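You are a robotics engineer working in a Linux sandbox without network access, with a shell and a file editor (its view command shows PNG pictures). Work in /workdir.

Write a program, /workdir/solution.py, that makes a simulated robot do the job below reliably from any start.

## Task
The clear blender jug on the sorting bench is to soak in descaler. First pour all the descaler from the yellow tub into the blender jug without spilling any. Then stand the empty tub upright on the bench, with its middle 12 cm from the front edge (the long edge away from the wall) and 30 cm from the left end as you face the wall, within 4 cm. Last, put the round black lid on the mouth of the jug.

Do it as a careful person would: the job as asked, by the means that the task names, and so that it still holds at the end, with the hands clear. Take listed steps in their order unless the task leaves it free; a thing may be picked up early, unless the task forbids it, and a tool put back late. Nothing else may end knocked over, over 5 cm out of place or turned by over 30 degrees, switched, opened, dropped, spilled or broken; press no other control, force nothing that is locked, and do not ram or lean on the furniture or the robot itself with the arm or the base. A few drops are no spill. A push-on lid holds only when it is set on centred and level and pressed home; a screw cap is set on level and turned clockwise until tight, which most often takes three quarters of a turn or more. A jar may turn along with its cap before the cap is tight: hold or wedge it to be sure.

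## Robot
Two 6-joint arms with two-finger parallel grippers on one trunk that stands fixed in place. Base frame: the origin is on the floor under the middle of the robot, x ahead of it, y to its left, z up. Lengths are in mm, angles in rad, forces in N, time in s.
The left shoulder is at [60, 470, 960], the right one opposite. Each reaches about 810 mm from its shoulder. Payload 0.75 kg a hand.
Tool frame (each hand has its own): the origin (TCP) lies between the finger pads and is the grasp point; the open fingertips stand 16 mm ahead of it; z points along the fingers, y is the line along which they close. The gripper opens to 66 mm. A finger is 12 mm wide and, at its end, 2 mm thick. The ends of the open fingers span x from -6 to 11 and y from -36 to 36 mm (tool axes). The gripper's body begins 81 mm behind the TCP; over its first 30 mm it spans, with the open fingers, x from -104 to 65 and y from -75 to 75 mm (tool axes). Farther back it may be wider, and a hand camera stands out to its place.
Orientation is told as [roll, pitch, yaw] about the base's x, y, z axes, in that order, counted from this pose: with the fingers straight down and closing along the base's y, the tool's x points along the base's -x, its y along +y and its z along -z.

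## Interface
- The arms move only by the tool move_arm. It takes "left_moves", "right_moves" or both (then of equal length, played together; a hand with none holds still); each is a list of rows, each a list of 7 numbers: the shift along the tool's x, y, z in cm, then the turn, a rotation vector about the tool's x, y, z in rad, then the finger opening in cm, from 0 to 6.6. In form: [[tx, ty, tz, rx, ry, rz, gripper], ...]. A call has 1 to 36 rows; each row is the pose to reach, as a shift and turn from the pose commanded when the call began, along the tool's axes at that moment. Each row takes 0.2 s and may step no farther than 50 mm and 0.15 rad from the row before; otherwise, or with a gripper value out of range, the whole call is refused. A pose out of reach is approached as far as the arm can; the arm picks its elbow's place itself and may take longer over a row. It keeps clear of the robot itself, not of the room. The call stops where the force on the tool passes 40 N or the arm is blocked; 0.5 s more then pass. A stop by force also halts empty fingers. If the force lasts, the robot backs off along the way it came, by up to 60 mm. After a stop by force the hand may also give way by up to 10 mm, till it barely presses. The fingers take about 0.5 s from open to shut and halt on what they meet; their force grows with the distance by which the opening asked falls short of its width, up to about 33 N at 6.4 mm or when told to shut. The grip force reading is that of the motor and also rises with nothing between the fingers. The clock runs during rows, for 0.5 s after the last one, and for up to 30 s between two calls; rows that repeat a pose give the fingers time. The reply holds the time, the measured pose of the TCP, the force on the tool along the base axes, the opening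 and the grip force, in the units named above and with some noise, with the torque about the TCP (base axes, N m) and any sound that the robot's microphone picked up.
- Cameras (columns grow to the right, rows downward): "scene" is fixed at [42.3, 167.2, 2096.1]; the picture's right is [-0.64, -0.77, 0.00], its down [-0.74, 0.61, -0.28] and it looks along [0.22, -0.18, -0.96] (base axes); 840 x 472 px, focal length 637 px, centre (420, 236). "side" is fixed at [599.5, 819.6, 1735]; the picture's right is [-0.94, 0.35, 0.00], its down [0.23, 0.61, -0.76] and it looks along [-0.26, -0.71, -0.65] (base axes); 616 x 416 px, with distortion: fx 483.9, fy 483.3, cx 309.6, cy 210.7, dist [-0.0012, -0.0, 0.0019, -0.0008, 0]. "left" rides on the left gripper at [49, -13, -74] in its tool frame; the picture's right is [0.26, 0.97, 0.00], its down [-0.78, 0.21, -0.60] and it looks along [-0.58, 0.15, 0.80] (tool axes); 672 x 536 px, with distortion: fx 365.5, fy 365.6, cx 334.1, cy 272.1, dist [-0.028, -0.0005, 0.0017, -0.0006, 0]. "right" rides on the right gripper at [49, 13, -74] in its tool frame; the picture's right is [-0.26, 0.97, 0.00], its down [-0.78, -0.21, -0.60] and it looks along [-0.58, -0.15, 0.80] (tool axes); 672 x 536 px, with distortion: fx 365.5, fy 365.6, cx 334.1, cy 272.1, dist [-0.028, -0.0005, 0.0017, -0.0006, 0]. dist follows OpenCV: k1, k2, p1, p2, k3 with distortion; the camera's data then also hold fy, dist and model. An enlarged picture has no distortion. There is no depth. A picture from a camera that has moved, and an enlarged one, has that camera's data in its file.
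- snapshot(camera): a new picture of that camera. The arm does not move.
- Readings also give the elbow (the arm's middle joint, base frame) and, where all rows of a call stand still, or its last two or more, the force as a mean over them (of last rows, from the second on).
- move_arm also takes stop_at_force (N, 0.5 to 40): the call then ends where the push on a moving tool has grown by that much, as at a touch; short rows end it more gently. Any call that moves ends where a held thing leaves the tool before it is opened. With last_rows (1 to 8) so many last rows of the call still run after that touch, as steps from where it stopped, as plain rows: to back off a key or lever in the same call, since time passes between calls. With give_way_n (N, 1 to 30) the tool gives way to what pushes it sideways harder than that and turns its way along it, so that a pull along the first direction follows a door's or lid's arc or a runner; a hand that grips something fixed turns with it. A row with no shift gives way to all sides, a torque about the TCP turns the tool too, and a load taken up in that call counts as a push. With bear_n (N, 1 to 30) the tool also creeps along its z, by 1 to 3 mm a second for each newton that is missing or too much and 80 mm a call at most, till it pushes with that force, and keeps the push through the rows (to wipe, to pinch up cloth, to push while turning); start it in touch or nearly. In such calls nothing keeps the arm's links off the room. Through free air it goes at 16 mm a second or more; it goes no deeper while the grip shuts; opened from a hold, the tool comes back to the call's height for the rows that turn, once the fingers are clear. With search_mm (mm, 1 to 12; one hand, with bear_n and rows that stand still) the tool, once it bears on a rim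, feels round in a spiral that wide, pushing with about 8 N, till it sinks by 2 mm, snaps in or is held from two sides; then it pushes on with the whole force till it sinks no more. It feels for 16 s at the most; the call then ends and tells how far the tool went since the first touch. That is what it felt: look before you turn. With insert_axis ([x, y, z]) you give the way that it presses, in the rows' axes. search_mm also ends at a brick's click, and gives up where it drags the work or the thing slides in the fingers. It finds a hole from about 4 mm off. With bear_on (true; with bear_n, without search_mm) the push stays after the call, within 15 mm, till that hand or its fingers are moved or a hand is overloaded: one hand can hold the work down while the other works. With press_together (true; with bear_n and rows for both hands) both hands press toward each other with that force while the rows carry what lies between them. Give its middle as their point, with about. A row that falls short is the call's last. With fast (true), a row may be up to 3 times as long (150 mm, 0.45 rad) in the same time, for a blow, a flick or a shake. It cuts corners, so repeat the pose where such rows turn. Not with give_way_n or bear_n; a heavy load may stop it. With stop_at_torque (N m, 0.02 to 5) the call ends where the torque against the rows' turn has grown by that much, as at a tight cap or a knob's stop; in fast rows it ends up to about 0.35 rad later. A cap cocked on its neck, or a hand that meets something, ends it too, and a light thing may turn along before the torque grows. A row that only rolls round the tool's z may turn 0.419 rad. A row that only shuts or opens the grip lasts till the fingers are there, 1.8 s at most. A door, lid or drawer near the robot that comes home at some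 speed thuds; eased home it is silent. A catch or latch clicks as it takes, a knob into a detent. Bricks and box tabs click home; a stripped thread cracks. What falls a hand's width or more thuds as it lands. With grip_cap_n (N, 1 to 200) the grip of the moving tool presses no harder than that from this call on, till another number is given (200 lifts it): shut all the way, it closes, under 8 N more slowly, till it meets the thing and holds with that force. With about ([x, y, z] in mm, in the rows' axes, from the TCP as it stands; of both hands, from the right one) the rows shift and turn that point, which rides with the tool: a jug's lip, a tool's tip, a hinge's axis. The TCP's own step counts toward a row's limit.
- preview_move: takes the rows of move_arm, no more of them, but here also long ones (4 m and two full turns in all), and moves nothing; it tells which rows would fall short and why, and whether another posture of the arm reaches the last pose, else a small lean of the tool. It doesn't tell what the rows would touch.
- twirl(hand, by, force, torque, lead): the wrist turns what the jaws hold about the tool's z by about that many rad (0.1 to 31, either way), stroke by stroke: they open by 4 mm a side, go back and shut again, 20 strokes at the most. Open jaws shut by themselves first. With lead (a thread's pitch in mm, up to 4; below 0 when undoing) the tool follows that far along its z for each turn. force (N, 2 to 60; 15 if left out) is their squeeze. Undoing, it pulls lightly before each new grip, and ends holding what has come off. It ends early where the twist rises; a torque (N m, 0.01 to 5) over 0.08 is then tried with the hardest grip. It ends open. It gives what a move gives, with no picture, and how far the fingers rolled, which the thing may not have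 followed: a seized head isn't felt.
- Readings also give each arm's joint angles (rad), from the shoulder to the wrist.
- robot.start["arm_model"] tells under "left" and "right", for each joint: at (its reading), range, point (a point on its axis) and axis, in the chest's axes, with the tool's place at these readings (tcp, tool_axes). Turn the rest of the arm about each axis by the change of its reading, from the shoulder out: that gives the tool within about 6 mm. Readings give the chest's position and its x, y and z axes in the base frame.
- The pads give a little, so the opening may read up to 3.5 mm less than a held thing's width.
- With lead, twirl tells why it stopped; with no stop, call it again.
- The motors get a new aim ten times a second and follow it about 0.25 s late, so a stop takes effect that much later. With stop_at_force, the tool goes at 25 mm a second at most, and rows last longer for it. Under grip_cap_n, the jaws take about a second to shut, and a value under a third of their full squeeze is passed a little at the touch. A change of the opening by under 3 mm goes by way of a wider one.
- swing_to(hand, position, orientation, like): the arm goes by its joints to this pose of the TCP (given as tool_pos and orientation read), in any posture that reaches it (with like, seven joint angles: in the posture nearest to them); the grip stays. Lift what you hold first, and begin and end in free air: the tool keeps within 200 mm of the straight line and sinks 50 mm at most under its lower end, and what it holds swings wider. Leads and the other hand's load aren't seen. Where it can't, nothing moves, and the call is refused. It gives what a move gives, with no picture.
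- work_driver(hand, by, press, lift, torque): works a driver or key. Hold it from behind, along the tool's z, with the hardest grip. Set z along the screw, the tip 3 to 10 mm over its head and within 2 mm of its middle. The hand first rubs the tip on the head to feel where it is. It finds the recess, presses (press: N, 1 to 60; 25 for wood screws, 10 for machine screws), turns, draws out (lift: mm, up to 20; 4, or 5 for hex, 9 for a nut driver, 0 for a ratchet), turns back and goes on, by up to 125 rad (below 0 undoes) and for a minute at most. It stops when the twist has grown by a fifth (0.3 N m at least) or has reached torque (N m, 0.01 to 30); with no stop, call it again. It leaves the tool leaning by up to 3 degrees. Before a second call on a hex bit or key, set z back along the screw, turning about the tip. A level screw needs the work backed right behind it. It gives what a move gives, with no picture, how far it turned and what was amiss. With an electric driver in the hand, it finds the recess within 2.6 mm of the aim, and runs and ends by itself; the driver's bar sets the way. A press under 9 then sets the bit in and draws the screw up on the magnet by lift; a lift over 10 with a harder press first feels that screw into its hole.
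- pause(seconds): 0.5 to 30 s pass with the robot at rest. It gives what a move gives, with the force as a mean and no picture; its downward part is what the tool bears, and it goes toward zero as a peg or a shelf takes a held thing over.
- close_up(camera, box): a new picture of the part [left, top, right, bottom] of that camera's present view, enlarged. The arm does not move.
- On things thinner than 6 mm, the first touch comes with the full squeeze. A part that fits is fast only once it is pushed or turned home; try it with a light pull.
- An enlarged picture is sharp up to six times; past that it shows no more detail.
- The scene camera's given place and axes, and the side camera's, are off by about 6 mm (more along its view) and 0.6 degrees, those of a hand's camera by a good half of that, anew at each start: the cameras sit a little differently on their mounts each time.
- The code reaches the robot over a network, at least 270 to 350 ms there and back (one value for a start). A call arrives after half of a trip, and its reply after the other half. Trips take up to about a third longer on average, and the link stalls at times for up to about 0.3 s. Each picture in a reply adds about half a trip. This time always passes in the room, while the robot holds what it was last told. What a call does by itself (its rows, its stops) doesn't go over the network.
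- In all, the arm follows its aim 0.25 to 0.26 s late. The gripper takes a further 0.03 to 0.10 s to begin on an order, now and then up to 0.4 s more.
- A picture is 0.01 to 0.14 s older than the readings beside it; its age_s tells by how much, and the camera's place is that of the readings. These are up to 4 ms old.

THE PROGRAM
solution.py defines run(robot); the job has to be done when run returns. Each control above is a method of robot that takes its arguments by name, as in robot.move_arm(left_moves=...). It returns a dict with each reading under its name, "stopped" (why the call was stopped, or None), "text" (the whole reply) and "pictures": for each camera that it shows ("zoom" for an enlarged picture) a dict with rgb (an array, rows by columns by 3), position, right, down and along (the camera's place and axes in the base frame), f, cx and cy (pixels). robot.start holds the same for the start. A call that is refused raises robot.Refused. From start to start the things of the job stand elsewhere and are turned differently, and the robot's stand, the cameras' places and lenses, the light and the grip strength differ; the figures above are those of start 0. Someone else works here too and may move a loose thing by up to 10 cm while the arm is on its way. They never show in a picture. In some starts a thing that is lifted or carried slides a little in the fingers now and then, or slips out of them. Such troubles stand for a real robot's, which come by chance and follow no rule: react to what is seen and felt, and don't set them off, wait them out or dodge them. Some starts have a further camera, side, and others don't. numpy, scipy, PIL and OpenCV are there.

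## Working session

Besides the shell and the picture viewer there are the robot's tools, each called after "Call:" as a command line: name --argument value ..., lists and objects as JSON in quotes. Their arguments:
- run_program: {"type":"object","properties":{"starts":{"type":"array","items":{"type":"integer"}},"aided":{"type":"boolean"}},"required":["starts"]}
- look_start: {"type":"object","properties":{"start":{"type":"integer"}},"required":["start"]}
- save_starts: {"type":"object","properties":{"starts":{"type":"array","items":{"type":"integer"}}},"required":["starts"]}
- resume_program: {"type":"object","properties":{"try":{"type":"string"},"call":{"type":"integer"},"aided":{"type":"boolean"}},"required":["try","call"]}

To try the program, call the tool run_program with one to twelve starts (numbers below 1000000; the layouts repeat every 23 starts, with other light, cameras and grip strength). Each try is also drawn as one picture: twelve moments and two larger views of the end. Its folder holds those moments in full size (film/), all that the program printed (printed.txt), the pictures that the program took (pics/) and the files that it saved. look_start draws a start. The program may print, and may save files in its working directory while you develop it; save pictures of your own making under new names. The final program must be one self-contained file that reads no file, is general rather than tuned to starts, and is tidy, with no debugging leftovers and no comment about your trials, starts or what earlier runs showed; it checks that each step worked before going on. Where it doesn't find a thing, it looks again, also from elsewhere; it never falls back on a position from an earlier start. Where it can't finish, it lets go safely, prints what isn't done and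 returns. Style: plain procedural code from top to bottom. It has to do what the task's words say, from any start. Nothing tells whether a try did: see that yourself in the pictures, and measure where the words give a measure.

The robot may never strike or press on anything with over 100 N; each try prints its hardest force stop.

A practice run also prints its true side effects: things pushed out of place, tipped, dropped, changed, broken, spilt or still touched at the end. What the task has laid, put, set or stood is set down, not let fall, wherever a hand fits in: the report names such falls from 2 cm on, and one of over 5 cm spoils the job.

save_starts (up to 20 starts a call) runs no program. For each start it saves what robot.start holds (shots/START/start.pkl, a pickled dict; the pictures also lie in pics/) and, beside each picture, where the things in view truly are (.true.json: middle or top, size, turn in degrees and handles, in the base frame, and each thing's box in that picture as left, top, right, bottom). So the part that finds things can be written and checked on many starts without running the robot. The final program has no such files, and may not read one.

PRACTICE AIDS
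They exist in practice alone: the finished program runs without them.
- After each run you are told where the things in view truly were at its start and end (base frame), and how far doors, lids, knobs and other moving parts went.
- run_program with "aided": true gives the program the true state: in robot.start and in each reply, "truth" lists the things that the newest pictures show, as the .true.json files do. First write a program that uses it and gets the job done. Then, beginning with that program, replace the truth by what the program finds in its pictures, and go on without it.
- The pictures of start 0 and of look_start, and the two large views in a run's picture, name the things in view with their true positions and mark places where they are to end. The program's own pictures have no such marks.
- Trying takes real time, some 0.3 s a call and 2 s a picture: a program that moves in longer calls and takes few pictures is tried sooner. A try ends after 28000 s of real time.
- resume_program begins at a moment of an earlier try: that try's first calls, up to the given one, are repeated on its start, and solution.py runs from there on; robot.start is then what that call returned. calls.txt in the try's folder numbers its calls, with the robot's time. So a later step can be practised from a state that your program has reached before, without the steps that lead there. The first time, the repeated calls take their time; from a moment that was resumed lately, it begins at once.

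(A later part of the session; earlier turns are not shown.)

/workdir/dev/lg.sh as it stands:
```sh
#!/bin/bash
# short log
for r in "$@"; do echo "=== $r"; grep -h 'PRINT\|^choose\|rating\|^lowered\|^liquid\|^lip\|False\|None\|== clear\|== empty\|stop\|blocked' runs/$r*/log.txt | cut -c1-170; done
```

```bash
cd /workdir; dev/lg.sh 039_start50 039_start68 039_start62 | cut -c1-150; sed -n '/== pick_up/,/PRINT/p' runs/039_start50/log.txt | sed '/PRINT/q' | grep -v '^== ' | tail -52 | cut -c1-180
```

```text
=== 039_start50
choose tub 50 (1.0, 'left', array([63.6, 16. , 68. ]), 'lean 49', 'dn', array([ 239.7,   96.6, 1128.7]))
pour rating 1.00 (0, np.float64(-135.0), array([30., 30., 30., 30., 30., 30., 30.]))
   #25 left n19 t77.5 [ 232.3 -125.4 1092. ] miss [ 25.5 -37.8 -74.3] 13.3 F [ 1.5 -2.6  6.3] w 0.0 21.6 stopped in row 12 (left hand): the held thing
PRINT Trouble: the left arm stopped: stopped in row 12 (left hand): the held thing left the tool; the commanded pose is now the measured one.
== clear_away #25
choose tub 60 (0.91, 'left', array([63.6,  8. , 68. ]), 'lean 42', 'dn', array([ 246.6,   51.6, 1128.7]))
PRINT Trouble: the tub is no longer where it was.
== clear_away #43
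choose tub 60 (0.73, 'left', array([63.6,  8. , 68. ]), 'lean 42', 'dn', array([ 246.6,   51.6, 1128.7]))
PRINT Trouble: the tub is no longer where it was.
== clear_away #57
PRINT Trouble: the cameras do not show the lid.
== clear_away #75
choose tub 60 (0.71, 'left', array([63.6, 16. , 68. ]), 'lean 49', 'up', array([ 240.7,   68.5, 1128.7]))
PRINT Trouble: the tub is no longer where it was.
== clear_away #87
PRINT Trouble: the cameras do not show the lid.
== clear_away #105
PRINT Trouble: the cameras do not show the lid.
== clear_away #121
choose tub 60 (0.57, 'left', array([63.6, 16. , 68. ]), 'lean 49', 'up', array([ 240.8,   68.8, 1128.7]))
PRINT Trouble: the tub is no longer where it was.
== clear_away #133
PRINT Not done: pour the descaler into the jug.
PRINT Not done: stand the tub on its spot.
PRINT Not done: put the lid on the jug.
PRINT Not done: leave the tub on its spot.
=== 039_start68
choose tub 50 (0.27, 'left', array([ 63.6, -16. ,  68. ]), 'lean 49', 'dn', array([ 354.2,  232. , 1128.7]))
choose tub 8 (0.9, 'right', array([ 0. , 48.6, 68. ]), 'lean 0', 'dn', array([312.5, -96.5, 890. ]))
lowered True: held tub [316.5 -60.8 899.3] tilt 1.3 TRUE [317. -63. 900.] yaw -39.0 tilt 0 bias [ 1.3 -0.5 -0.1] shift [ 2.3 -7.4  0. ]
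choose tub 50 (0.96, 'left', array([-2. , 48.6, 68. ]), 'lean 49', 'dn', array([ 200.4,  162.3, 1126. ]))
pour rating 0.95 (0, np.float64(-112.0), array([10., 10., 10., 10., 10., 10., 10.]))
check_hold False: held tub [ 192.8  214.3 1164. ] tilt 14.2 TRUE [ 184.  211. 1154.] yaw -59.0 tilt 15 bias [ 1.3 -0.   0.1] shift [ 6.5 -2.5  0. ]
lip tilt 33 true 33 [ 11.3   3.  101.6]
lip tilt 43 true 42 [12.4  1.7 99.7]
== empty_tub #91
lip tilt 55 true 53 [19.5  0.8 80.3]
lip tilt 66 true 64 [ 9.9 -0.4 68.7]
lip tilt 82 true 81 [-4.1  0.9 48.2]
lip tilt 104 true 102 [-5.1  1.  34.5]
lip tilt 15 true 14 [-14.1  -2.4 131.5]
liquid False
lowered True: held tub [348.  -92.3 895.2] tilt 1.1 TRUE [341. -95. 900.] yaw -40.0 tilt 0 bias [ 1.3 -0.   0.1] shift [ 8.8 -4.2  0. ]
choose lid 30 (0.84, 'left', array([-6.4, -0. , 45.8]), 'lean 60', 'dn', array([ 305.1,  142.3, 1083. ]))
lowered True: held lid [ 298.5  143.  1069.9] tilt 1.4 TRUE [ 299.  140. 1072.] yaw 90.0 tilt 0 bias [-0.8 -1.3  0.5] shift [ 2.7 -3.4  0. ]
=== 039_start62
choose tub 30 None
choose tub 8 (0.75, 'right', array([63.6,  0. , 68. ]), 'lean 0', 'dn', array([ 362.6, -122. ,  890. ]))
lowered True: held tub [ 364.4 -112.8  897.9] tilt 1.4 TRUE [ 363. -120.  900.] yaw 0.0 tilt 0 bias [ 2.1  3.2 -1.7] shift [0.5 9.8 0. ]
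choose tub 30 (0.9, 'left', array([63.6, 16. , 68. ]), 'lean 49', 'dn', array([ 400.6,   -3.1, 1128.7]))
pour rating 1.00 (0, np.float64(-135.0), array([40., 40., 40., 40., 40., 40., 40.]))
lip tilt 33 true 35 [-1.1  1.7 97.7]
lip tilt 43 true 44 [11.3  1.9 92.2]
== empty_tub #91
lip tilt 55 true 56 [13.9  0.6 73.8]
lip tilt 66 true 67 [ 8.   1.  60.3]
check_hold False: held tub [ 426.5   36.9 1185.8] tilt 65.6 TRUE [ 421.   32. 1179.] yaw -28.0 tilt 67 bias [0.4 2.4 0.5] shift [3.  6.9 0. ]
lip tilt 82 true 81 [-8.2  2.7 40.2]
lip tilt 104 true 103 [-7.7  0.6 32.6]
lip tilt 15 true 15 [  2.5   1.3 117.7]
liquid False
lowered True: held tub [ 360.1 -145.2  904.4] tilt 0.8 TRUE [ 355. -147.  901.] yaw -11.0 tilt 1 bias [0.4 2.4 0.5] shift [2.4 4.5 0. ]
choose lid 21 (0.57, 'right', array([-6.4, -0. , 45.8]), 'lean 60', 'dn', array([ 476.6,   63.4, 1083. ]))
lowered True: held lid [ 462.1   68.8 1074.4] tilt 0.6 TRUE [ 473.   60. 1074.] yaw 3.0 tilt 2 bias [-0.9 -1.1  0.8] shift [-11.4  10.7   0. ]
PRINT Trouble: the lid does not sit in the mouth of the jug.
== clear_away #206
PRINT Trouble: the cameras do not show the jug.
== clear_away #215
PRINT Trouble: the cameras do not show the jug.
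== clear_away #224
   #5 left n30 t27.9 [ 211.3    8.6 1043. ] miss [ 1.7  1.6 -3. ] 0.9 F [-2.6 14.  -3.5] w 40.1 0.2 
   #6 left n3 t29.3 [ 208.9    5.9 1044.3] miss [-0.7 -1.1 -1.7] 0.2 F [-0.4  2.5 -5.8] w 40.1 0.1 
 fit #7 tub scene q 0.99 n 170 d [ 0.  0. -0.] [-0. -0. -0.] at [ 284.7 -110.1  900. ] tilt 0.0 TRUE [291. -97. 900.] yaw 33.0 tilt 0
 fit #8 tub hand q 1.00 n 118 d [ 5.9 16.9 -6.6] [-0.3  0.2  1. ] at [290.5 -93.2 893.4] tilt 0.3 TRUE [291. -97. 900.] yaw 33.0 tilt 0
sight tub [289.4 -93.9 893.2] TRUE [291. -97. 900.] yaw 33.0 tilt 0 bias [0.3 0.1 1. ]
   #9 left n7 t34.2 [219.1 -98.8 985.6] miss [ 2.3 -0.2  2.9] 0.3 F [-1.6 14.5  0.5] w 40.1 0.0 
   #10 left n3 t35.6 [216.2 -99.  981. ] miss [-0.6 -0.4 -1.7] 0.3 F [ 0.8 -3.2  5.8] w 40.1 0.0 
   #11 left n4 t37.2 [ 221.8 -111.4  964.5] miss [-3.6  0.6  1. ] 0.2 F [-2.7 15.7  1.2] w 40.1 0.0 
 fit #12 tub hand q 0.97 n 88 d [4.  4.2 2.4] [-0.1 -0.2  0.1] at [293.4 -89.7 895.6] tilt 0.2 TRUE [291. -97. 900.] yaw 33.0 tilt 0
sight tub [293.2 -89.7 895.4] TRUE [291. -97. 900.] yaw 33.0 tilt 0 bias [0.4 0.3 1. ]
   #13 left n5 t39.7 [ 239.2 -124.6  943. ] miss [-0.5 -0.6  0.4] 0.3 F [-2.7 16.5  1.2] w 40.1 0.0 
 fit #14 tub hand q 1.00 n 71 d [ 0.4  0.2 -0.2] [-0.1  0.1  0. ] at [293.6 -89.5 895.3] tilt 0.1 TRUE [291. -97. 900.] yaw 33.0 tilt 0
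sight tub [293.7 -89.4 895.4] TRUE [291. -97. 900.] yaw 33.0 tilt 0 bias [0.4 0.4 1.1]
   #15 left n3 t41.8 [ 247.8 -133.6  927.6] miss [ 1.1  0.4 -0.4] 0.1 F [-4.8 16.1  2.3] w 40.1 0.0 
 fit #16 tub hand q 1.00 n 71 d [0.  0.5 0.2] [ 0.  -0.1  0.1] at [293.7 -88.9 895.5] tilt 0.1 TRUE [291. -97. 900.] yaw 33.0 tilt 0
sight tub [293.7 -89.  895.5] TRUE [291. -97. 900.] yaw 33.0 tilt 0 bias [0.5 0.4 1.1]
   #17 left n3 t44.1 [ 250.  -136.7  923.4] miss [ 1.2  0.1 -0.1] 0.4 F [-2.9 18.2  1.1] w 40.1 0.1 
   #18 left n4 t45.9 [ 250.2 -137.6  923.4] miss [ 0.2 -0.9  0. ] 0.1 F [-3.9 16.5  1.4] w 2.7 27.7 
 fit #19 tub hand q 1.00 n 75 d [ 0.1  0.6 -0.7] [-0.3  0.7 -0.3] at [32.3 63.6  4.9] tilt 130.4 TRUE [292. -97. 900.] yaw 33.0 tilt 0
check_hold True: held tub [293.9 -88.2 895.9] tilt 0.7 TRUE [292. -97. 900.] yaw 33.0 tilt 0 bias [0.5 0.4 1.1] shift [ 4.7 16.2  0. ]
   #20 left n6 t48.8 [ 250.  -135.4  937.4] miss [ -0.2   2.2 -16. ] 2.0 F [  1.8  -0.4 -13.1] w 2.7 28.1 
   #21 left n4 t50.4 [ 249.6 -139.   955.7] miss [-0.6 -1.4  2.3] 1.0 F [ -0.3  -8.  -10.7] w 2.7 27.5 
 fit #22 tub hand q 0.97 n 75 d [ 0.1 -0.4  2. ] [ 0.1  0.9 -0.1] at [32.3 63.2  6.8] tilt 129.5 TRUE [293. -99. 931.] yaw 32.0 tilt 1
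check_hold True: held tub [294.4 -91.8 926.6] tilt 1.0 TRUE [293. -99. 931.] yaw 32.0 tilt 1 bias [0.5 0.4 1.1] shift [ 4.7 16.2  0. ]
 fit #23 tub scene q 1.00 n 111 d [-3.5 -5.4 -0.1] [-1.2 -0.4 -0.3] at [290.9 -97.3 926.4] tilt 0.6 TRUE [293. -99. 932.] yaw 32.0 tilt 1
align_scene True: held tub [294.4 -91.8 926.6] tilt 1.0 TRUE [293. -99. 932.] yaw 32.0 tilt 1 bias [0.5 0.4 1.1] shift [ 8.2 21.6  0. ]
pour rating 1.00 (0, np.float64(-135.0), array([30., 30., 30., 30., 30., 30., 30.]))
   #24 left n3 t70.1 [ 250.1 -136.6  962. ] miss [0.5 2.4 0.3] 0.8 F [  1.   -2.  -11.4] w 2.7 27.8 
   #25 left n19 t77.5 [ 232.3 -125.4 1092. ] miss [ 25.5 -37.8 -74.3] 13.3 F [ 1.5 -2.6  6.3] w 0.0 21.6 stopped in row 12 (left hand): the held thing left the tool; the commanded 
PRINT Trouble: the left arm stopped: stopped in row 12 (left hand): the held thing left the tool; the commanded pose is now the measured one.
```

```bash
cd /workdir; cat dev/slides.py; python3 dev/slides.py 021 022 023 038 039 | cut -c1-200; ls runs/039_start50/film; sed -n 22,28p runs/039_start50/calls.txt
```

```text
import sys,re,glob,numpy as np
for r in sys.argv[1:]:
  for f in sorted(glob.glob(f'runs/{r}*/log.txt')):
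    L=open(f).read().split('\n'); print('==',f); w0=None
    for i,l in enumerate(L):
        if l.startswith('check_hold'):
            p=L[i-1]; m=re.search(r' d \[(.*?)\] \[(.*?)\]',p)
            d,a=[np.array(x.split(),float) for x in m.groups()]
            if np.hypot(d[0],d[2])>2.5 or abs(a[1])>2.5 or 'False' in l: print(p[:150])
        m=re.search(r'#(\d+) .* w ([\d.]+) ([\d.]+)',l)
        if m and l.startswith('   #'):
            w,F=float(m[2]),float(m[3])
            if w0 and w0[1]>15 and w<60 and abs(w-40)>1 and (abs(w-w0[0])>.25 or F<15): print('   width',m[1],w0,(w,F))
            w0=(w,F)
== runs/021_start7/log.txt
   width 81 (2.7, 33.1) (2.4, 33.3)
== runs/022_start10/log.txt
   width 38 (2.7, 32.8) (2.4, 32.8)
 fit #97 lid hand q 0.51 n 116 d [ 3.9  1.1 -2.1] [-0.3  4.8  0.6] at [21.8  1.3 15.1] tilt 119.6 TRUE [ 657. -116.  910.] yaw -179.0 tilt 0
== runs/022_start16/log.txt
 fit #75 tub hand q 0.82 n 77 d [ 2.5 -0.1  0.4] [-0.   2.3  0. ] at [ 36.1 -64.9   5.9] tilt 127.9 TRUE [ 521.  141. 1174.] yaw 97.0 tilt 15
 fit #80 tub hand q 0.55 n 78 d [1.6 0.  0.1] [-0.1  1.6  0.1] at [ 36.  -64.9   5.7] tilt 128.1 TRUE [ 517.  127. 1186.] yaw 102.0 tilt 37
   width 86 (2.9, 23.4) (2.5, 23.0)
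 fit #142 lid hand q 0.69 n 104 d [ 0.5  0.8 -2.6] [ 0.4 -0.4 -1.6] at [18.8  2.1 12.4] tilt 119.5 TRUE [658. -61. 879.] yaw 0.0 tilt 0
 fit #145 lid hand q 0.70 n 100 d [-1.2  0.5  2.2] [ 0.2 -0.8 -0.2] at [17.5  2.6 14.6] tilt 120.3 TRUE [656. -60. 910.] yaw 1.0 tilt 0
== runs/022_start18/log.txt
 fit #21 tub hand q 0.93 n 77 d [-0.2  0.8  2.6] [-0.1  1.  -0. ] at [  6.8 -62.9  28.2] tilt 164.7 TRUE [406. -33. 932.] yaw 179.0 tilt 1
   width 91 (2.7, 33.0) (2.4, 32.9)
 fit #104 tub hand q 0.44 n 34 d [ 1.  -0.2  0.3] [-0.  -0.4 -0. ] at [29.5 63.2 15.2] tilt 138.0 TRUE [342. -66. 934.] yaw -132.0 tilt 3
 fit #149 lid hand q 0.71 n 132 d [-4.2 12.5 11. ] [-0.3  2.1  2. ] at [14.2 12.3 26.5] tilt 117.1 TRUE [630.   4. 879.] yaw 128.0 tilt 0
 fit #157 lid hand q 0.53 n 122 d [ 3.2  0.5 -2.7] [-0.1  2.1  0.3] at [20.6  0.  13.1] tilt 120.8 TRUE [ 374.  118. 1111.] yaw 148.0 tilt 3
== runs/022_start19/log.txt
 fit #51 tub hand q 1.00 n 66 d [2.6 0.  0.8] [-0.   0.5  0. ] at [-26.1  48.5   9.1] tilt 120.8 TRUE [ 345.   70. 1166.] yaw 91.0 tilt 16
== runs/022_start22/log.txt
   width 86 (2.7, 30.4) (2.4, 29.5)
 fit #142 lid hand q 0.50 n 130 d [-3.  -7.3  5.8] [-0.8  1.2 -4.8] at [15.5 -8.1 21.1] tilt 118.0 TRUE [603.  10. 879.] yaw 158.0 tilt 0
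 fit #150 lid hand q 0.77 n 114 d [ 1.  -0.8 -0.4] [ 0.3 -2.8 -0.4] at [19.  -0.4 14.2] tilt 122.8 TRUE [ 254.  221. 1111.] yaw 148.0 tilt 1
 fit #153 lid hand q 0.78 n 116 d [ 1.  -0.9 -0.1] [ 0.3 -3.1 -0.4] at [19.2 -0.6 14.1] tilt 123.1 TRUE [ 296.  139. 1112.] yaw 148.0 tilt 1
== runs/022_start9/log.txt
 fit #31 tub hand q 0.52 n 86 d [ 1.3 -0.3  0.3] [ 0.2  1.3 -0.2] at [34.2 65.1  7.7] tilt 128.9 TRUE [ 412.   -4. 1187.] yaw 96.0 tilt 39
   width 96 (2.7, 23.6) (2.4, 23.9)
   width 122 (2.4, 24.2) (2.7, 24.3)
   width 202 (50.7, 23.5) (50.4, 23.0)
   width 203 (50.4, 23.0) (49.8, 21.8)
== runs/023_start11/log.txt
   width 37 (2.6, 31.0) (2.9, 30.7)
   width 139 (49.9, 31.2) (49.4, 29.9)
 fit #140 lid hand q 0.85 n 126 d [ 2.6 -0.5  3.9] [ 0.  -1.6 -0. ] at [20.7  0.1 21.6] tilt 130.7 TRUE [ 224.  -52. 1099.] yaw -41.0 tilt 3
== runs/023_start12/log.txt
 fit #94 lid hand q 0.61 n 178 d [ 0.3 -1.   2.6] [-0.3  6.7  0.7] at [18.3 -0.1 19. ] tilt 112.9 TRUE [638. -97. 879.] yaw 167.0 tilt 0
 fit #97 lid hand q 0.55 n 168 d [ 3.5  0.6 -1.9] [ 0.1  5.6 -0.3] at [21.7  0.4 14.2] tilt 113.6 TRUE [640. -97. 911.] yaw 167.0 tilt 1
   width 101 (50.2, 22.5) (49.7, 21.8)
 fit #106 lid hand q 0.60 n 136 d [-5.1  1.   8.2] [-0.2  1.4  0. ] at [13.9  0.7 24.7] tilt 118.7 TRUE [ 330.   69. 1109.] yaw -118.0 tilt 1
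== runs/023_start13/log.txt
   width 38 (2.7, 32.7) (2.3, 33.0)
 fit #47 tub hand q 0.92 n 49 d [3.5 0.  1.8] [-0.1  0.4  0.1] at [ 40.2 -63.8   7.9] tilt 131.3 TRUE [ 275.   66. 1180.] yaw 19.0 tilt 17
 fit #93 lid hand q 0.54 n 132 d [-0.8  1.2  3.8] [-1.1  4.1  3.1] at [17.1 -0.  20.3] tilt 115.5 TRUE [637. -70. 879.] yaw 105.0 tilt 0
   width 99 (50.7, 32.8) (50.3, 31.9)
   width 100 (50.3, 31.9) (49.9, 30.4)
== runs/023_start14/log.txt
 fit #41 tub hand q 0.50 n 41 d [-11.4   1.9  -3.6] [0.3 5.2 0.5] at [ 7.6 50.1 19.7] tilt 139.1 TRUE [ 312.  172. 1180.] yaw 106.0 tilt 103
== runs/023_start15/log.txt
   width 86 (2.8, 27.2) (2.5, 26.7)
== runs/023_start17/log.txt
 fit #138 lid hand q 0.55 n 119 d [ 1.8  4.1 -0.8] [-1.8  4.8  2.5] at [20.3  4.5 15.5] tilt 114.9 TRUE [648. -81. 879.] yaw 178.0 tilt 0
== runs/023_start20/log.txt
 fit #140 lid hand q 0.49 n 112 d [ 2.8  0.6 -1.1] [-0.6  7.5  1. ] at [21.5  0.8 15.2] tilt 116.9 TRUE [646. -98. 910.] yaw 55.0 tilt 1
 fit #149 lid hand q 0.37 n 108 d [ 3.1  1.7 -0.1] [-0.3 -0.9  0.4] at [20.6  1.5 17.2] tilt 127.9 TRUE [ 354.   69. 1111.] yaw 83.0 tilt 1
== runs/023_start21/log.txt
   width 85 (2.6, 32.7) (2.2, 32.6)
 fit #146 lid hand q 0.40 n 168 d [-6.1  1.2  9.5] [ 0.1  2.3 -0.1] at [13.1  1.5 25.7] tilt 121.5 TRUE [ 678. -197.  915.] yaw 0.0 tilt 1
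   width 184 (50.3, 33.0) (50.0, 32.2)
== runs/023_start25/log.txt
 fit #29 tub hand q 0.89 n 54 d [1.  0.3 4.2] [0.1 1.9 0. ] at [ 0.9 63.3 32.6] tilt 177.5 TRUE [ 370. -169.  928.] yaw -60.0 tilt 0
   width 89 (2.7, 33.1) (2.4, 32.8)
 fit #92 tub hand q 0.67 n 63 d [ 2.3 -0.6 -2.2] [0.2 0.4 0.1] at [ 36.5 -63.8   2.6] tilt 128.8 TRUE [ 394.    7. 1176.] yaw 46.0 tilt 109
 fit #98 tub hand q 0.88 n 47 d [ 7.2 -0.3  3.1] [-0.   1.4  0.1] at [ 41.7 -64.1  10.5] tilt 133.2 TRUE [ 361.   60. 1169.] yaw 10.0 tilt 11
 fit #153 lid hand q 0.89 n 120 d [ 2.2 -0.3  2.4] [ 0.1 -0.6 -0.1] at [20.2 -0.3 20. ] tilt 129.7 TRUE [ 510.  -31. 1109.] yaw -167.0 tilt 2
== runs/023_start26/log.txt
 fit #23 tub hand q 0.65 n 44 d [5.3 0.4 1.2] [-0.3 -0.8  0.3] at [ 37.1 -63.1   8. ] tilt 131.6 TRUE [540. -93. 912.] yaw -1.0 tilt 2
 fit #28 tub hand q 0.98 n 50 d [8.7 0.5 8.5] [-0.7 -0.5  0.6] at [ 45.5 -62.6  16. ] tilt 131.5 TRUE [ 234.  101. 1170.] yaw 20.0 tilt 19
 fit #102 lid hand q 0.59 n 113 d [ 0.9 -1.2 -2.5] [ 0.5  1.4 -0.9] at [19.4 -0.6 16.2] tilt 118.3 TRUE [715. 196. 912.] yaw -158.0 tilt 1
   width 109 (49.9, 32.8) (49.4, 30.4)
 fit #111 lid hand q 0.85 n 120 d [ 1.8 -0.2  1.8] [ 0.2 -0.9 -0.3] at [20.3  0.2 21.1] tilt 120.9 TRUE [ 390.   71. 1100.] yaw -162.0 tilt 1
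== runs/038_start26/log.txt
 fit #69 tub hand q 0.93 n 46 d [4.1 0.6 2.4] [-0.1  0.5  0.1] at [ 42.  -63.3   7.1] tilt 131.2 TRUE [ 265.  112. 1188.] yaw 20.0 tilt 17
 fit #119 lid hand q 0.69 n 98 d [-1.8 -2.6  4.2] [ 1.2  1.9 -5.4] at [15.9 -2.9 20. ] tilt 117.9 TRUE [715. 197. 879.] yaw -158.0 tilt 0
 fit #122 lid hand q 0.61 n 110 d [ 1.6 -1.5 -3.5] [ 0.2  1.  -0.4] at [19.6 -1.4 11.7] tilt 119.3 TRUE [716. 196. 911.] yaw -159.0 tilt 0
== runs/038_start47/log.txt
 fit #122 lid hand q 0.53 n 127 d [-9.9  3.6 17.3] [ 0.8  1.9 -1.3] at [ 6.8  2.7 34.3] tilt 117.5 TRUE [631. -13. 879.] yaw -90.0 tilt 0
 fit #125 lid hand q 0.68 n 101 d [-1.9 -0.8  2.8] [ 0.2 -0.3 -0.2] at [14.5 -1.5 18.8] tilt 119.3 TRUE [632. -13. 910.] yaw -91.0 tilt 1
 fit #133 lid hand q 0.54 n 129 d [-8.7  0.9 16.6] [-0.2  1.6  0.2] at [ 7.9  0.5 33. ] tilt 117.5 TRUE [ 362.   62. 1104.] yaw -70.0 tilt 2
== runs/039_start46/log.txt
 fit #52 tub hand q 0.70 n 87 d [-2.5  0.4 -0.3] [-0.  -1.6  0. ] at [ 23.  -48.5  18.2] tilt 132.4 TRUE [ 361.  237. 1177.] yaw -81.0 tilt 66
   width 54 (2.7, 26.9) (2.4, 27.3)
 fit #62 tub hand q 0.91 n 80 d [-2.2 -0.1  1.2] [ 0.1 -3.  -0.1] at [ 23.4 -49.   20.9] tilt 136.0 TRUE [ 339.  226. 1172.] yaw -68.0 tilt 102
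 fit #68 tub hand q 0.94 n 80 d [ 4.1 -0.4  5.2] [-0.1 -2.4 -0.1] at [ 27.5 -49.4  26.1] tilt 138.4 TRUE [ 394.  248. 1169.] yaw -92.0 tilt 15
 fit #73 tub hand q 0.96 n 75 d [ 3.  -0.1  2.8] [-0.1 -0.3 -0. ] at [ 30.5 -49.5  28.9] tilt 138.6 TRUE [355. -45. 931.] yaw 10.0 tilt 2
 fit #114 lid hand q 0.68 n 168 d [-3.2 -2.3  7.5] [ 1.4  5.9 -1.3] at [15.2 -2.7 23.2] tilt 113.3 TRUE [646.  76. 879.] yaw -120.0 tilt 0
== runs/039_start48/log.txt
   width 57 (2.6, 33.2) (2.3, 33.0)
 fit #125 lid hand q 0.59 n 127 d [-2.7  0.1  4.6] [-0.2  2.2  0.4] at [15.5 -0.3 22.7] tilt 121.7 TRUE [ 653. -107.  910.] yaw 174.0 tilt 1
== runs/039_start49/log.txt
 fit #121 lid hand q 0.66 n 110 d [-1.3  5.2  3.3] [ 2.1  2.2 -4.7] at [17.7  4.7 18.7] tilt 117.1 TRUE [715. 198. 879.] yaw -158.0 tilt 0
 fit #124 lid hand q 0.54 n 113 d [ 2.2 -0.4 -0.7] [-0.2  3.7  0.4] at [20.1 -0.7 13.4] tilt 118.5 TRUE [717. 198. 913.] yaw -158.0 tilt 1
== runs/039_start50/log.txt
   width 25 (2.7, 27.8) (0.0, 21.6)
== runs/039_start51/log.txt
 fit #49 tub hand q 0.80 n 83 d [ 0.4 -0.4  2.7] [0.1 2.5 0.5] at [ 31.3 -63.9  13.1] tilt 126.6 TRUE [ 275.   85. 1172.] yaw 34.0 tilt 57
 fit #57 tub hand q 0.51 n 82 d [ 2.2 -0.1 -1.1] [-0.   1.1 -0.1] at [ 32.8 -63.9   9.9] tilt 127.7 TRUE [ 276.   84. 1167.] yaw 44.0 tilt 83
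 fit #120 lid hand q 0.43 n 157 d [-4.8  0.1  8.3] [-0.   4.2  0.2] at [14.   0.2 25.1] tilt 120.5 TRUE [ 590. -130.  911.] yaw 148.0 tilt 1
== runs/039_start52/log.txt
 fit #20 tub hand q 0.88 n 54 d [ 7.   0.9 12.8] [0.3 4.8 0.6] at [ 7.5 49.2 40.3] tilt 174.8 TRUE [ 389. -111.  905.] yaw 105.0 tilt 0
   width 94 (2.7, 29.9) (2.3, 29.4)
 fit #156 lid hand q 0.57 n 111 d [1.1 5.3 0.5] [-0.8  3.2  2.7] at [19.5  5.8 15.5] tilt 116.2 TRUE [681. -95. 879.] yaw -27.0 tilt 0
== runs/039_start53/log.txt
== runs/039_start54/log.txt
== runs/039_start62/log.txt
 fit #26 tub hand q 0.92 n 60 d [1.1 0.3 4. ] [0.1 1.8 0. ] at [ 0.  63.2 32.4] tilt 178.0 TRUE [ 363. -123.  929.] yaw 0.0 tilt 3
 fit #94 tub hand q 0.63 n 68 d [-2.   0.6  4.7] [ 0.2  1.6 -0.2] at [29.7 63.4 13. ] tilt 128.1 TRUE [ 419.   30. 1179.] yaw -21.0 tilt 56
 fit #98 tub hand q 0.16 n 70 d [-1.5  0.3 -2.4] [-0.1  1.4 -0. ] at [30.  63.2  6. ] tilt 128.3 TRUE [ 421.   32. 1179.] yaw -28.0 tilt 67
   width 166 (50.2, 22.5) (49.8, 21.8)
== runs/039_start64/log.txt
 fit #94 tub hand q 0.51 n 49 d [-0.6  0.1 -0.6] [0.  0.5 0. ] at [19.8 62.2 22.5] tilt 144.5 TRUE [ 379.   98. 1190.] yaw 162.0 tilt 65
 fit #98 tub hand q 0.21 n 48 d [-1.8  0.9 -1.6] [-0.2 -1.1 -0.1] at [18.5 63.  21.5] tilt 146.1 TRUE [ 382.  101. 1184.] yaw 149.0 tilt 81
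 fit #110 tub hand q 0.91 n 50 d [ 3.4 -0.4  4.2] [ 0.1  1.2 -0.1] at [22.3 62.5 26.2] tilt 144.0 TRUE [ 352.   71. 1177.] yaw -177.0 tilt 13
== runs/039_start67/log.txt
 fit #160 lid hand q 0.73 n 176 d [ 3.6  2.6 -2.8] [0.4 4.2 0.4] at [22.5  0.9 10.7] tilt 110.1 TRUE [ 677. -196.  880.] yaw -1.0 tilt 0
== runs/039_start68/log.txt
 fit #75 tub hand q 0.53 n 67 d [ 7.9 -0.4  1. ] [-0.   3.1 -0.3] at [29.1 47.7 17.8] tilt 126.6 TRUE [ 184.  211. 1154.] yaw -59.0 tilt 15
 fit #81 tub hand q 1.00 n 54 d [13.4 -0.2  7.7] [ 0.3  3.4 -0.4] at [34.6 47.9 24.6] tilt 126.3 TRUE [ 225.  170. 1169.] yaw -62.0 tilt 33
 fit #119 tub hand q 0.92 n 75 d [11.2 -1.8 12.6] [ 0.9 -3.5 -0.9] at [46.3 46.4 36.7] tilt 129.6 TRUE [340. -97. 918.] yaw -39.0 tilt 5
00_0s.png
01_28s.png
02_52s.png
03_83s.png
04_106s.png
05_167s.png
06_218s.png
07_253s.png
08_295s.png
09_335s.png
10_371s.png
11_417s.png
22 50.7 s snapshot
23 51.6 s close_up
24 70.1 s move_arm
25 77.5 s move_arm
26 79.7 s move_arm
27 81.1 s move_arm
28 82.5 s move_arm
```

View /workdir/runs/039_start50/film.png

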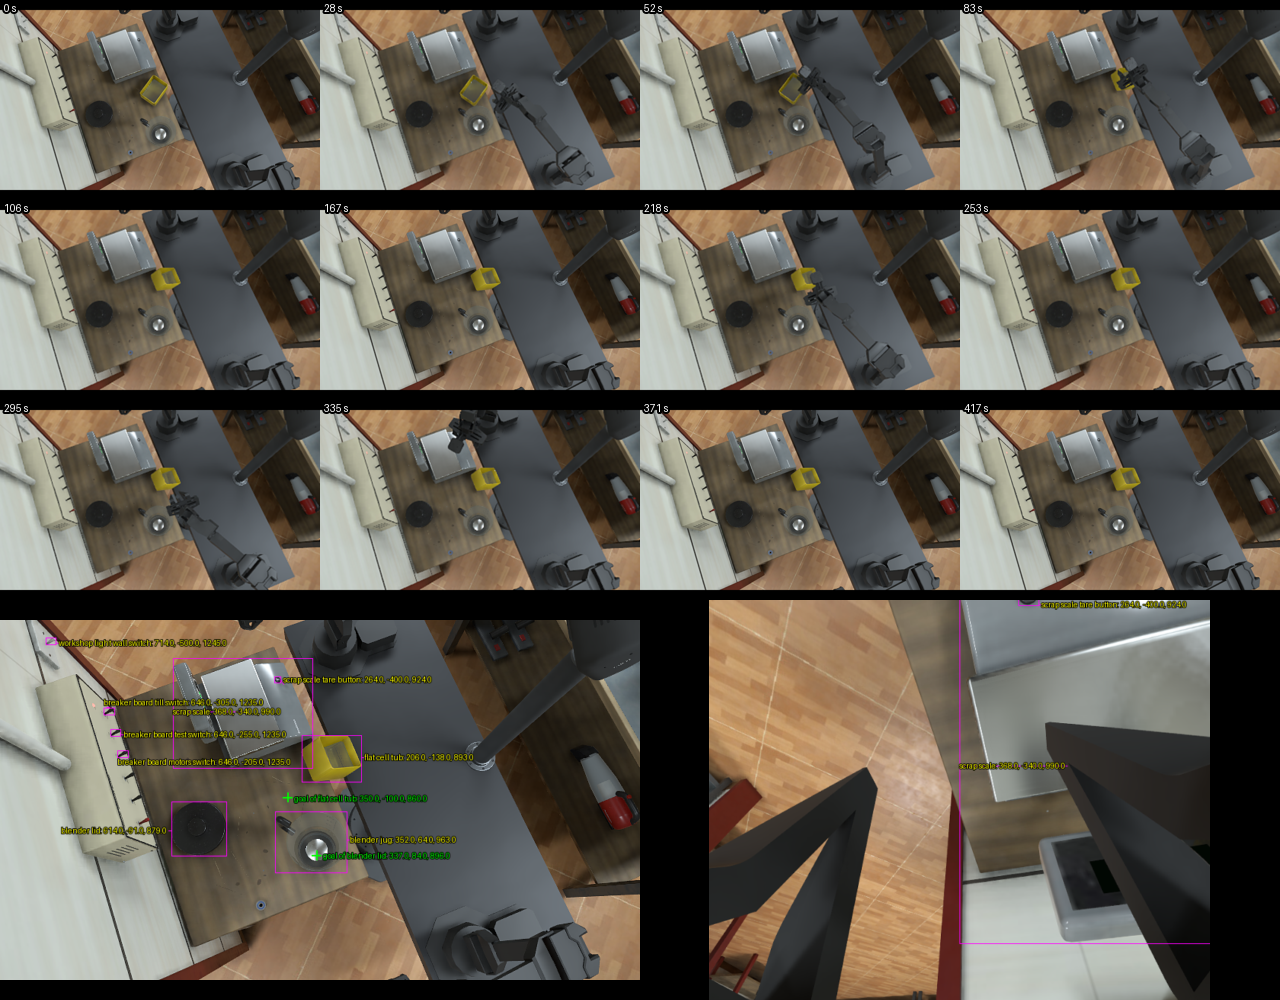

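```bash
cd /workdir; sed -n '/== aim_tub/,/== stand_tub/p' runs/039_start68/log.txt | grep -v '^== \|fit.*hand\|cone\|rim\|^align' | cut -c1-160 | head -48; ls runs/039_start68/fit*.jpg | sed 's/.*fit//' | tr '\n' ' '
```

```text
pour rating 0.95 (0, np.float64(-112.0), array([10., 10., 10., 10., 10., 10., 10.]))
   #72 left n3 t206.8 [293.9 -94.6 963.3] miss [-0.3  0.8  2.2] 0.4 F [  0.4   2.6 -11.3] w 2.5 33.2 
   #73 left n23 t221.2 [ 251.   -35.6 1202.8] miss [-4.3 -2.  -3.3] 1.0 F [ -0.6  -2.1 -13.1] w 2.5 32.9 
   #74 left n23 t226.7 [ 160.2  189.9 1201.3] miss [ 2.5  2.1 -1. ] 0.9 F [  3.1 -10.2   8.6] w 2.5 33.2 
check_hold False: held tub [ 192.8  214.3 1164. ] tilt 14.2 TRUE [ 184.  211. 1154.] yaw -59.0 tilt 15 bias [ 1.3 -0.   0.1] shift [ 6.5 -2.5  0. ]
 fit #76 tub scene q 1.00 n 98 d [-7.3 -1.2  2. ] [ 1.9  1.4 -0.1] at [ 185.5  213.1 1166. ] tilt 15.3 TRUE [ 184.  211. 1153.] yaw -59.0 tilt 15
   #78 left n9 t233.9 [ 188.1  146.2 1204.1] miss [-1.9  0.6  1.8] 0.5 F [ -5.2   8.9 -13.5] w 2.5 33.0 
   #79 left n17 t238.1 [ 215.3  151.  1224.3] miss [0.3 1.  1.6] 0.4 F [ -8.3   5.9 -13.8] w 2.5 33.1 
lip tilt 33 true 33 [ 11.3   3.  101.6]
check_hold True: held tub [ 224.9  173.6 1165.2] tilt 34.7 TRUE [ 225.  170. 1169.] yaw -62.0 tilt 33 bias [ 1.3 -0.   0.1] shift [13.8 -1.3  0. ]
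 fit #82 tub scene q 0.97 n 93 d [12.5  2.3  0.1] [-0.1 -1.2  1. ] at [ 237.5  176.  1165.3] tilt 33.5 TRUE [ 225.  170. 1169.] yaw -62.0 tilt 33
   #84 left n5 t244.3 [ 214.7  148.1 1233. ] miss [ 4.3 -0.9 -2.3] 0.4 F [ 5.6 -4.3 -1.1] w 2.5 33.0 
   #85 left n3 t245.8 [ 210.4  148.9 1234.5] miss [ 0.  -0.1 -0.8] 0.2 F [ 9.1 -9.5  9.6] w 2.5 33.2 
   #86 left n10 t248.7 [ 227.4  153.8 1239. ] miss [-2.9  1.3  1.9] 0.4 F [-10.    6.  -16.3] w 2.5 32.2 
lip tilt 43 true 42 [12.4  1.7 99.7]
check_hold True: held tub [ 227.9  172.8 1177.9] tilt 43.1 TRUE [ 228.  169. 1181.] yaw -62.0 tilt 42 bias [ 1.3 -0.   0.1] shift [ 1.3 -3.6  0. ]
 fit #89 tub scene q 0.98 n 128 d [-0.1 -0.8  0.6] [ 0.4 -1.6  0.9] at [ 227.8  172.  1178.5] tilt 41.4 TRUE [ 228.  169. 1182.] yaw -62.0 tilt 42
   #91 left n3 t253.5 [ 229.8  153.5 1238.7] miss [-0.5  0.8  1.8] 0.4 F [ -6.8   3.9 -10.7] w 2.5 33.1 
   #92 left n23 t259.1 [ 250.5  156.  1234.9] miss [ 0.4 -0.2 -1. ] 0.3 F [-10.7   5.3 -15.1] w 2.5 33.1 
lip tilt 55 true 53 [19.5  0.8 80.3]
check_hold True: held tub [ 238.6  174.1 1174.8] tilt 54.8 TRUE [ 240.  170. 1177.] yaw -65.0 tilt 53 bias [ 1.3 -0.   0.1] shift [ 1.4 -2.8  0. ]
 fit #95 tub scene q 1.00 n 120 d [ 0.6 -0.6  0.4] [ 0.1 -1.3  0.9] at [ 239.2  173.5 1175.2] tilt 53.5 TRUE [ 240.  170. 1177.] yaw -65.0 tilt 53
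   #96 left n21 t266.4 [ 260.   157.8 1234. ] miss [-0.4 -0.4  1.7] 0.5 F [ 0.1 -2.2  3.1] w 2.5 33.3 
lip tilt 66 true 64 [ 9.9 -0.4 68.7]
check_hold True: held tub [ 237.3  173.9 1176.6] tilt 65.9 TRUE [ 238.  169. 1177.] yaw -69.0 tilt 64 bias [ 1.3 -0.   0.1] shift [ 0.8 -2.3  0. ]
 fit #99 tub scene q 1.00 n 122 d [-0.4 -0.2  0.3] [-0.5 -1.3  1.1] at [ 236.9  173.7 1176.8] tilt 64.7 TRUE [ 238.  169. 1177.] yaw -69.0 tilt 64
   #100 left n30 t275.5 [ 275.8  161.2 1223.2] miss [-0.5  0.3  0.4] 0.4 F [ 0.4 -1.3  3.4] w 2.3 33.5 
lip tilt 82 true 81 [-4.1  0.9 48.2]
check_hold True: held tub [ 238.2  174.5 1173.5] tilt 82.3 TRUE [ 239.  170. 1173.] yaw -75.0 tilt 81 bias [ 1.3 -0.   0.1] shift [ 1.2 -2.1  0. ]
 fit #103 tub scene q 1.00 n 121 d [-0.  -0.   0.4] [ 0.3 -1.8  0.8] at [ 238.2  174.5 1173.8] tilt 80.6 TRUE [ 239.  170. 1173.] yaw -75.0 tilt 81
   #104 left n20 t282.7 [ 294.7  164.4 1216.3] miss [-0.4 -0.1  2. ] 0.8 F [-14.    4.   -9.1] w 2.3 33.4 
   #105 left n20 t287.6 [ 316.   167.8 1208.3] miss [ 0.5 -0.3  0.2] 0.4 F [ 0.3 -1.   2.6] w 2.3 33.1 
lip tilt 104 true 102 [-5.1  1.  34.5]
check_hold True: held tub [ 263.   178.4 1173.6] tilt 103.9 TRUE [ 264.  174. 1173.] yaw -84.0 tilt 102 bias [ 1.3 -0.   0.1] shift [ 1.3 -2.   0. ]
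 fit #109 tub scene q 0.97 n 154 d [-0.7  0.1  0.1] [ 1.  -1.   0.9] at [ 262.4  178.5 1173.7] tilt 102.7 TRUE [ 264.  174. 1173.] yaw -84.0 tilt 102
   #110 left n3 t296.1 [ 316.7  168.1 1213.3] miss [ 0.4 -0.1 -2. ] 0.6 F [-12.2   3.3  -9.9] w 2.3 33.0 
   #111 left n24 t301.7 [ 260.9  158.6 1241.9] miss [ 3.9  0.7 -0.6] 0.9 F [ 4.5 -0.8 -5.2] w 2.3 33.0 
   #112 left n24 t307.4 [ 178.1  141.6 1222.6] miss [-3.  -3.  -1.4] 0.5 F [ 5.5 -9.6 10. ] w 2.3 33.0 
lip tilt 15 true 14 [-14.1  -2.4 131.5]
check_hold True: held tub [ 206.6  166.3 1170.4] tilt 15.0 TRUE [ 204.  161. 1175.] yaw -58.0 tilt 14 bias [ 1.3 -0.   0.1] shift [ 1.9 -2.1  0. ]
liquid False
000_fingers.jpg 002_tub.jpg 003_cone.jpg 003_rim.jpg 004_lid.jpg 007_tub.jpg 008_tub.jpg 012_tub.jpg 014_tub.jpg 016_tub.jpg 019_tub.jpg 021_tub.jpg 022_tub.jpg 025_tub.jpg 026_tub.jpg 048_tub.jpg 049_cone.jpg 049_rim.jpg 050_lid.jpg 053_tub.jpg 054_tub.jpg 059_tub.jpg 061_tub.jpg 063_tub.jpg 067_tub.jpg 070_tub.jpg 071_tub.jpg 075_tub.jpg 076_tub.jpg 077_cone.jpg 077_rim.jpg 081_tub.jpg 082_tub.jpg 083_cone.jpg 083_rim.jpg 088_tub.jpg 089_tub.jpg 090_cone.jpg 090_rim.jpg 094_tub.jpg 095_tub.jpg 098_tub.jpg 099_tub.jpg 102_tub.jpg 103_tub.jpg 108_tub.jpg 109_tub.jpg 114_tub.jpg 119_tub.jpg 120_tub.jpg 145_tub.jpg 146_cone.jpg 148_cone.jpg 148_rim.jpg 149_lid.jpg 152_lid.jpg 153_lid.jpg 157_lid.jpg 159_lid.jpg 161_lid.jpg 165_lid.jpg 168_lid.jpg 169_lid.jpg 173_lid.jpg 174_cone.jpg 176_lid.jpg 177_cone.jpg 179_lid.jpg 182_lid.jpg 185_lid.jpg 206_cone.jpg 207_lid.jpg 209_tub.jpg 
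```

```bash
cd /workdir; ls; ls src dev; wc -l src/*; cat solution.py
```

```text
dev
out
pics
runs
shots
solution.py
src
src_v1
src_v2
src_v3
src_v4
src_v5
src_v6
start0
dev:
__pycache__
build.py
centring.py
dbg.py
ed.py
exp1.py
exp2.py
exp20.py
exp3.py
exp4.py
exp5.py
exp_lag.py
exp_pour.py
exp_save.py
fit.py
harness.py
kin.py
lg.sh
main.py
mont.py
o1.py
o2.py
o3.py
o4.py
o5.py
o6.py
o7.py
p1.py
plan.py
queue.txt
refit.py
slides.py
spot.py
summ.py
t1.py
t10.py
t11.py
t12.py
t13.py
t14.py
t15.py
t16.py
t17.py
t18.py
t19.py
t2.py
t20.py
t21.py
t22.py
t23.py
t24.py
t25.py
t26.py
t27.py
t28.py
t29.py
t3.py
t30.py
t31.py
t4.py
t5.py
t6.py
t7.py
t8.py
t9.py
util.py

src:
a_geom.py
b_see.py
c_plan.py
d_move.py
e_look.py
f_job.py
  199 src/a_geom.py
  402 src/b_see.py
  394 src/c_plan.py
  127 src/d_move.py
  121 src/e_look.py
  373 src/f_job.py
 1616 total
import sys; sys.path.insert(0,'/workdir/dev')
from harness import run
```

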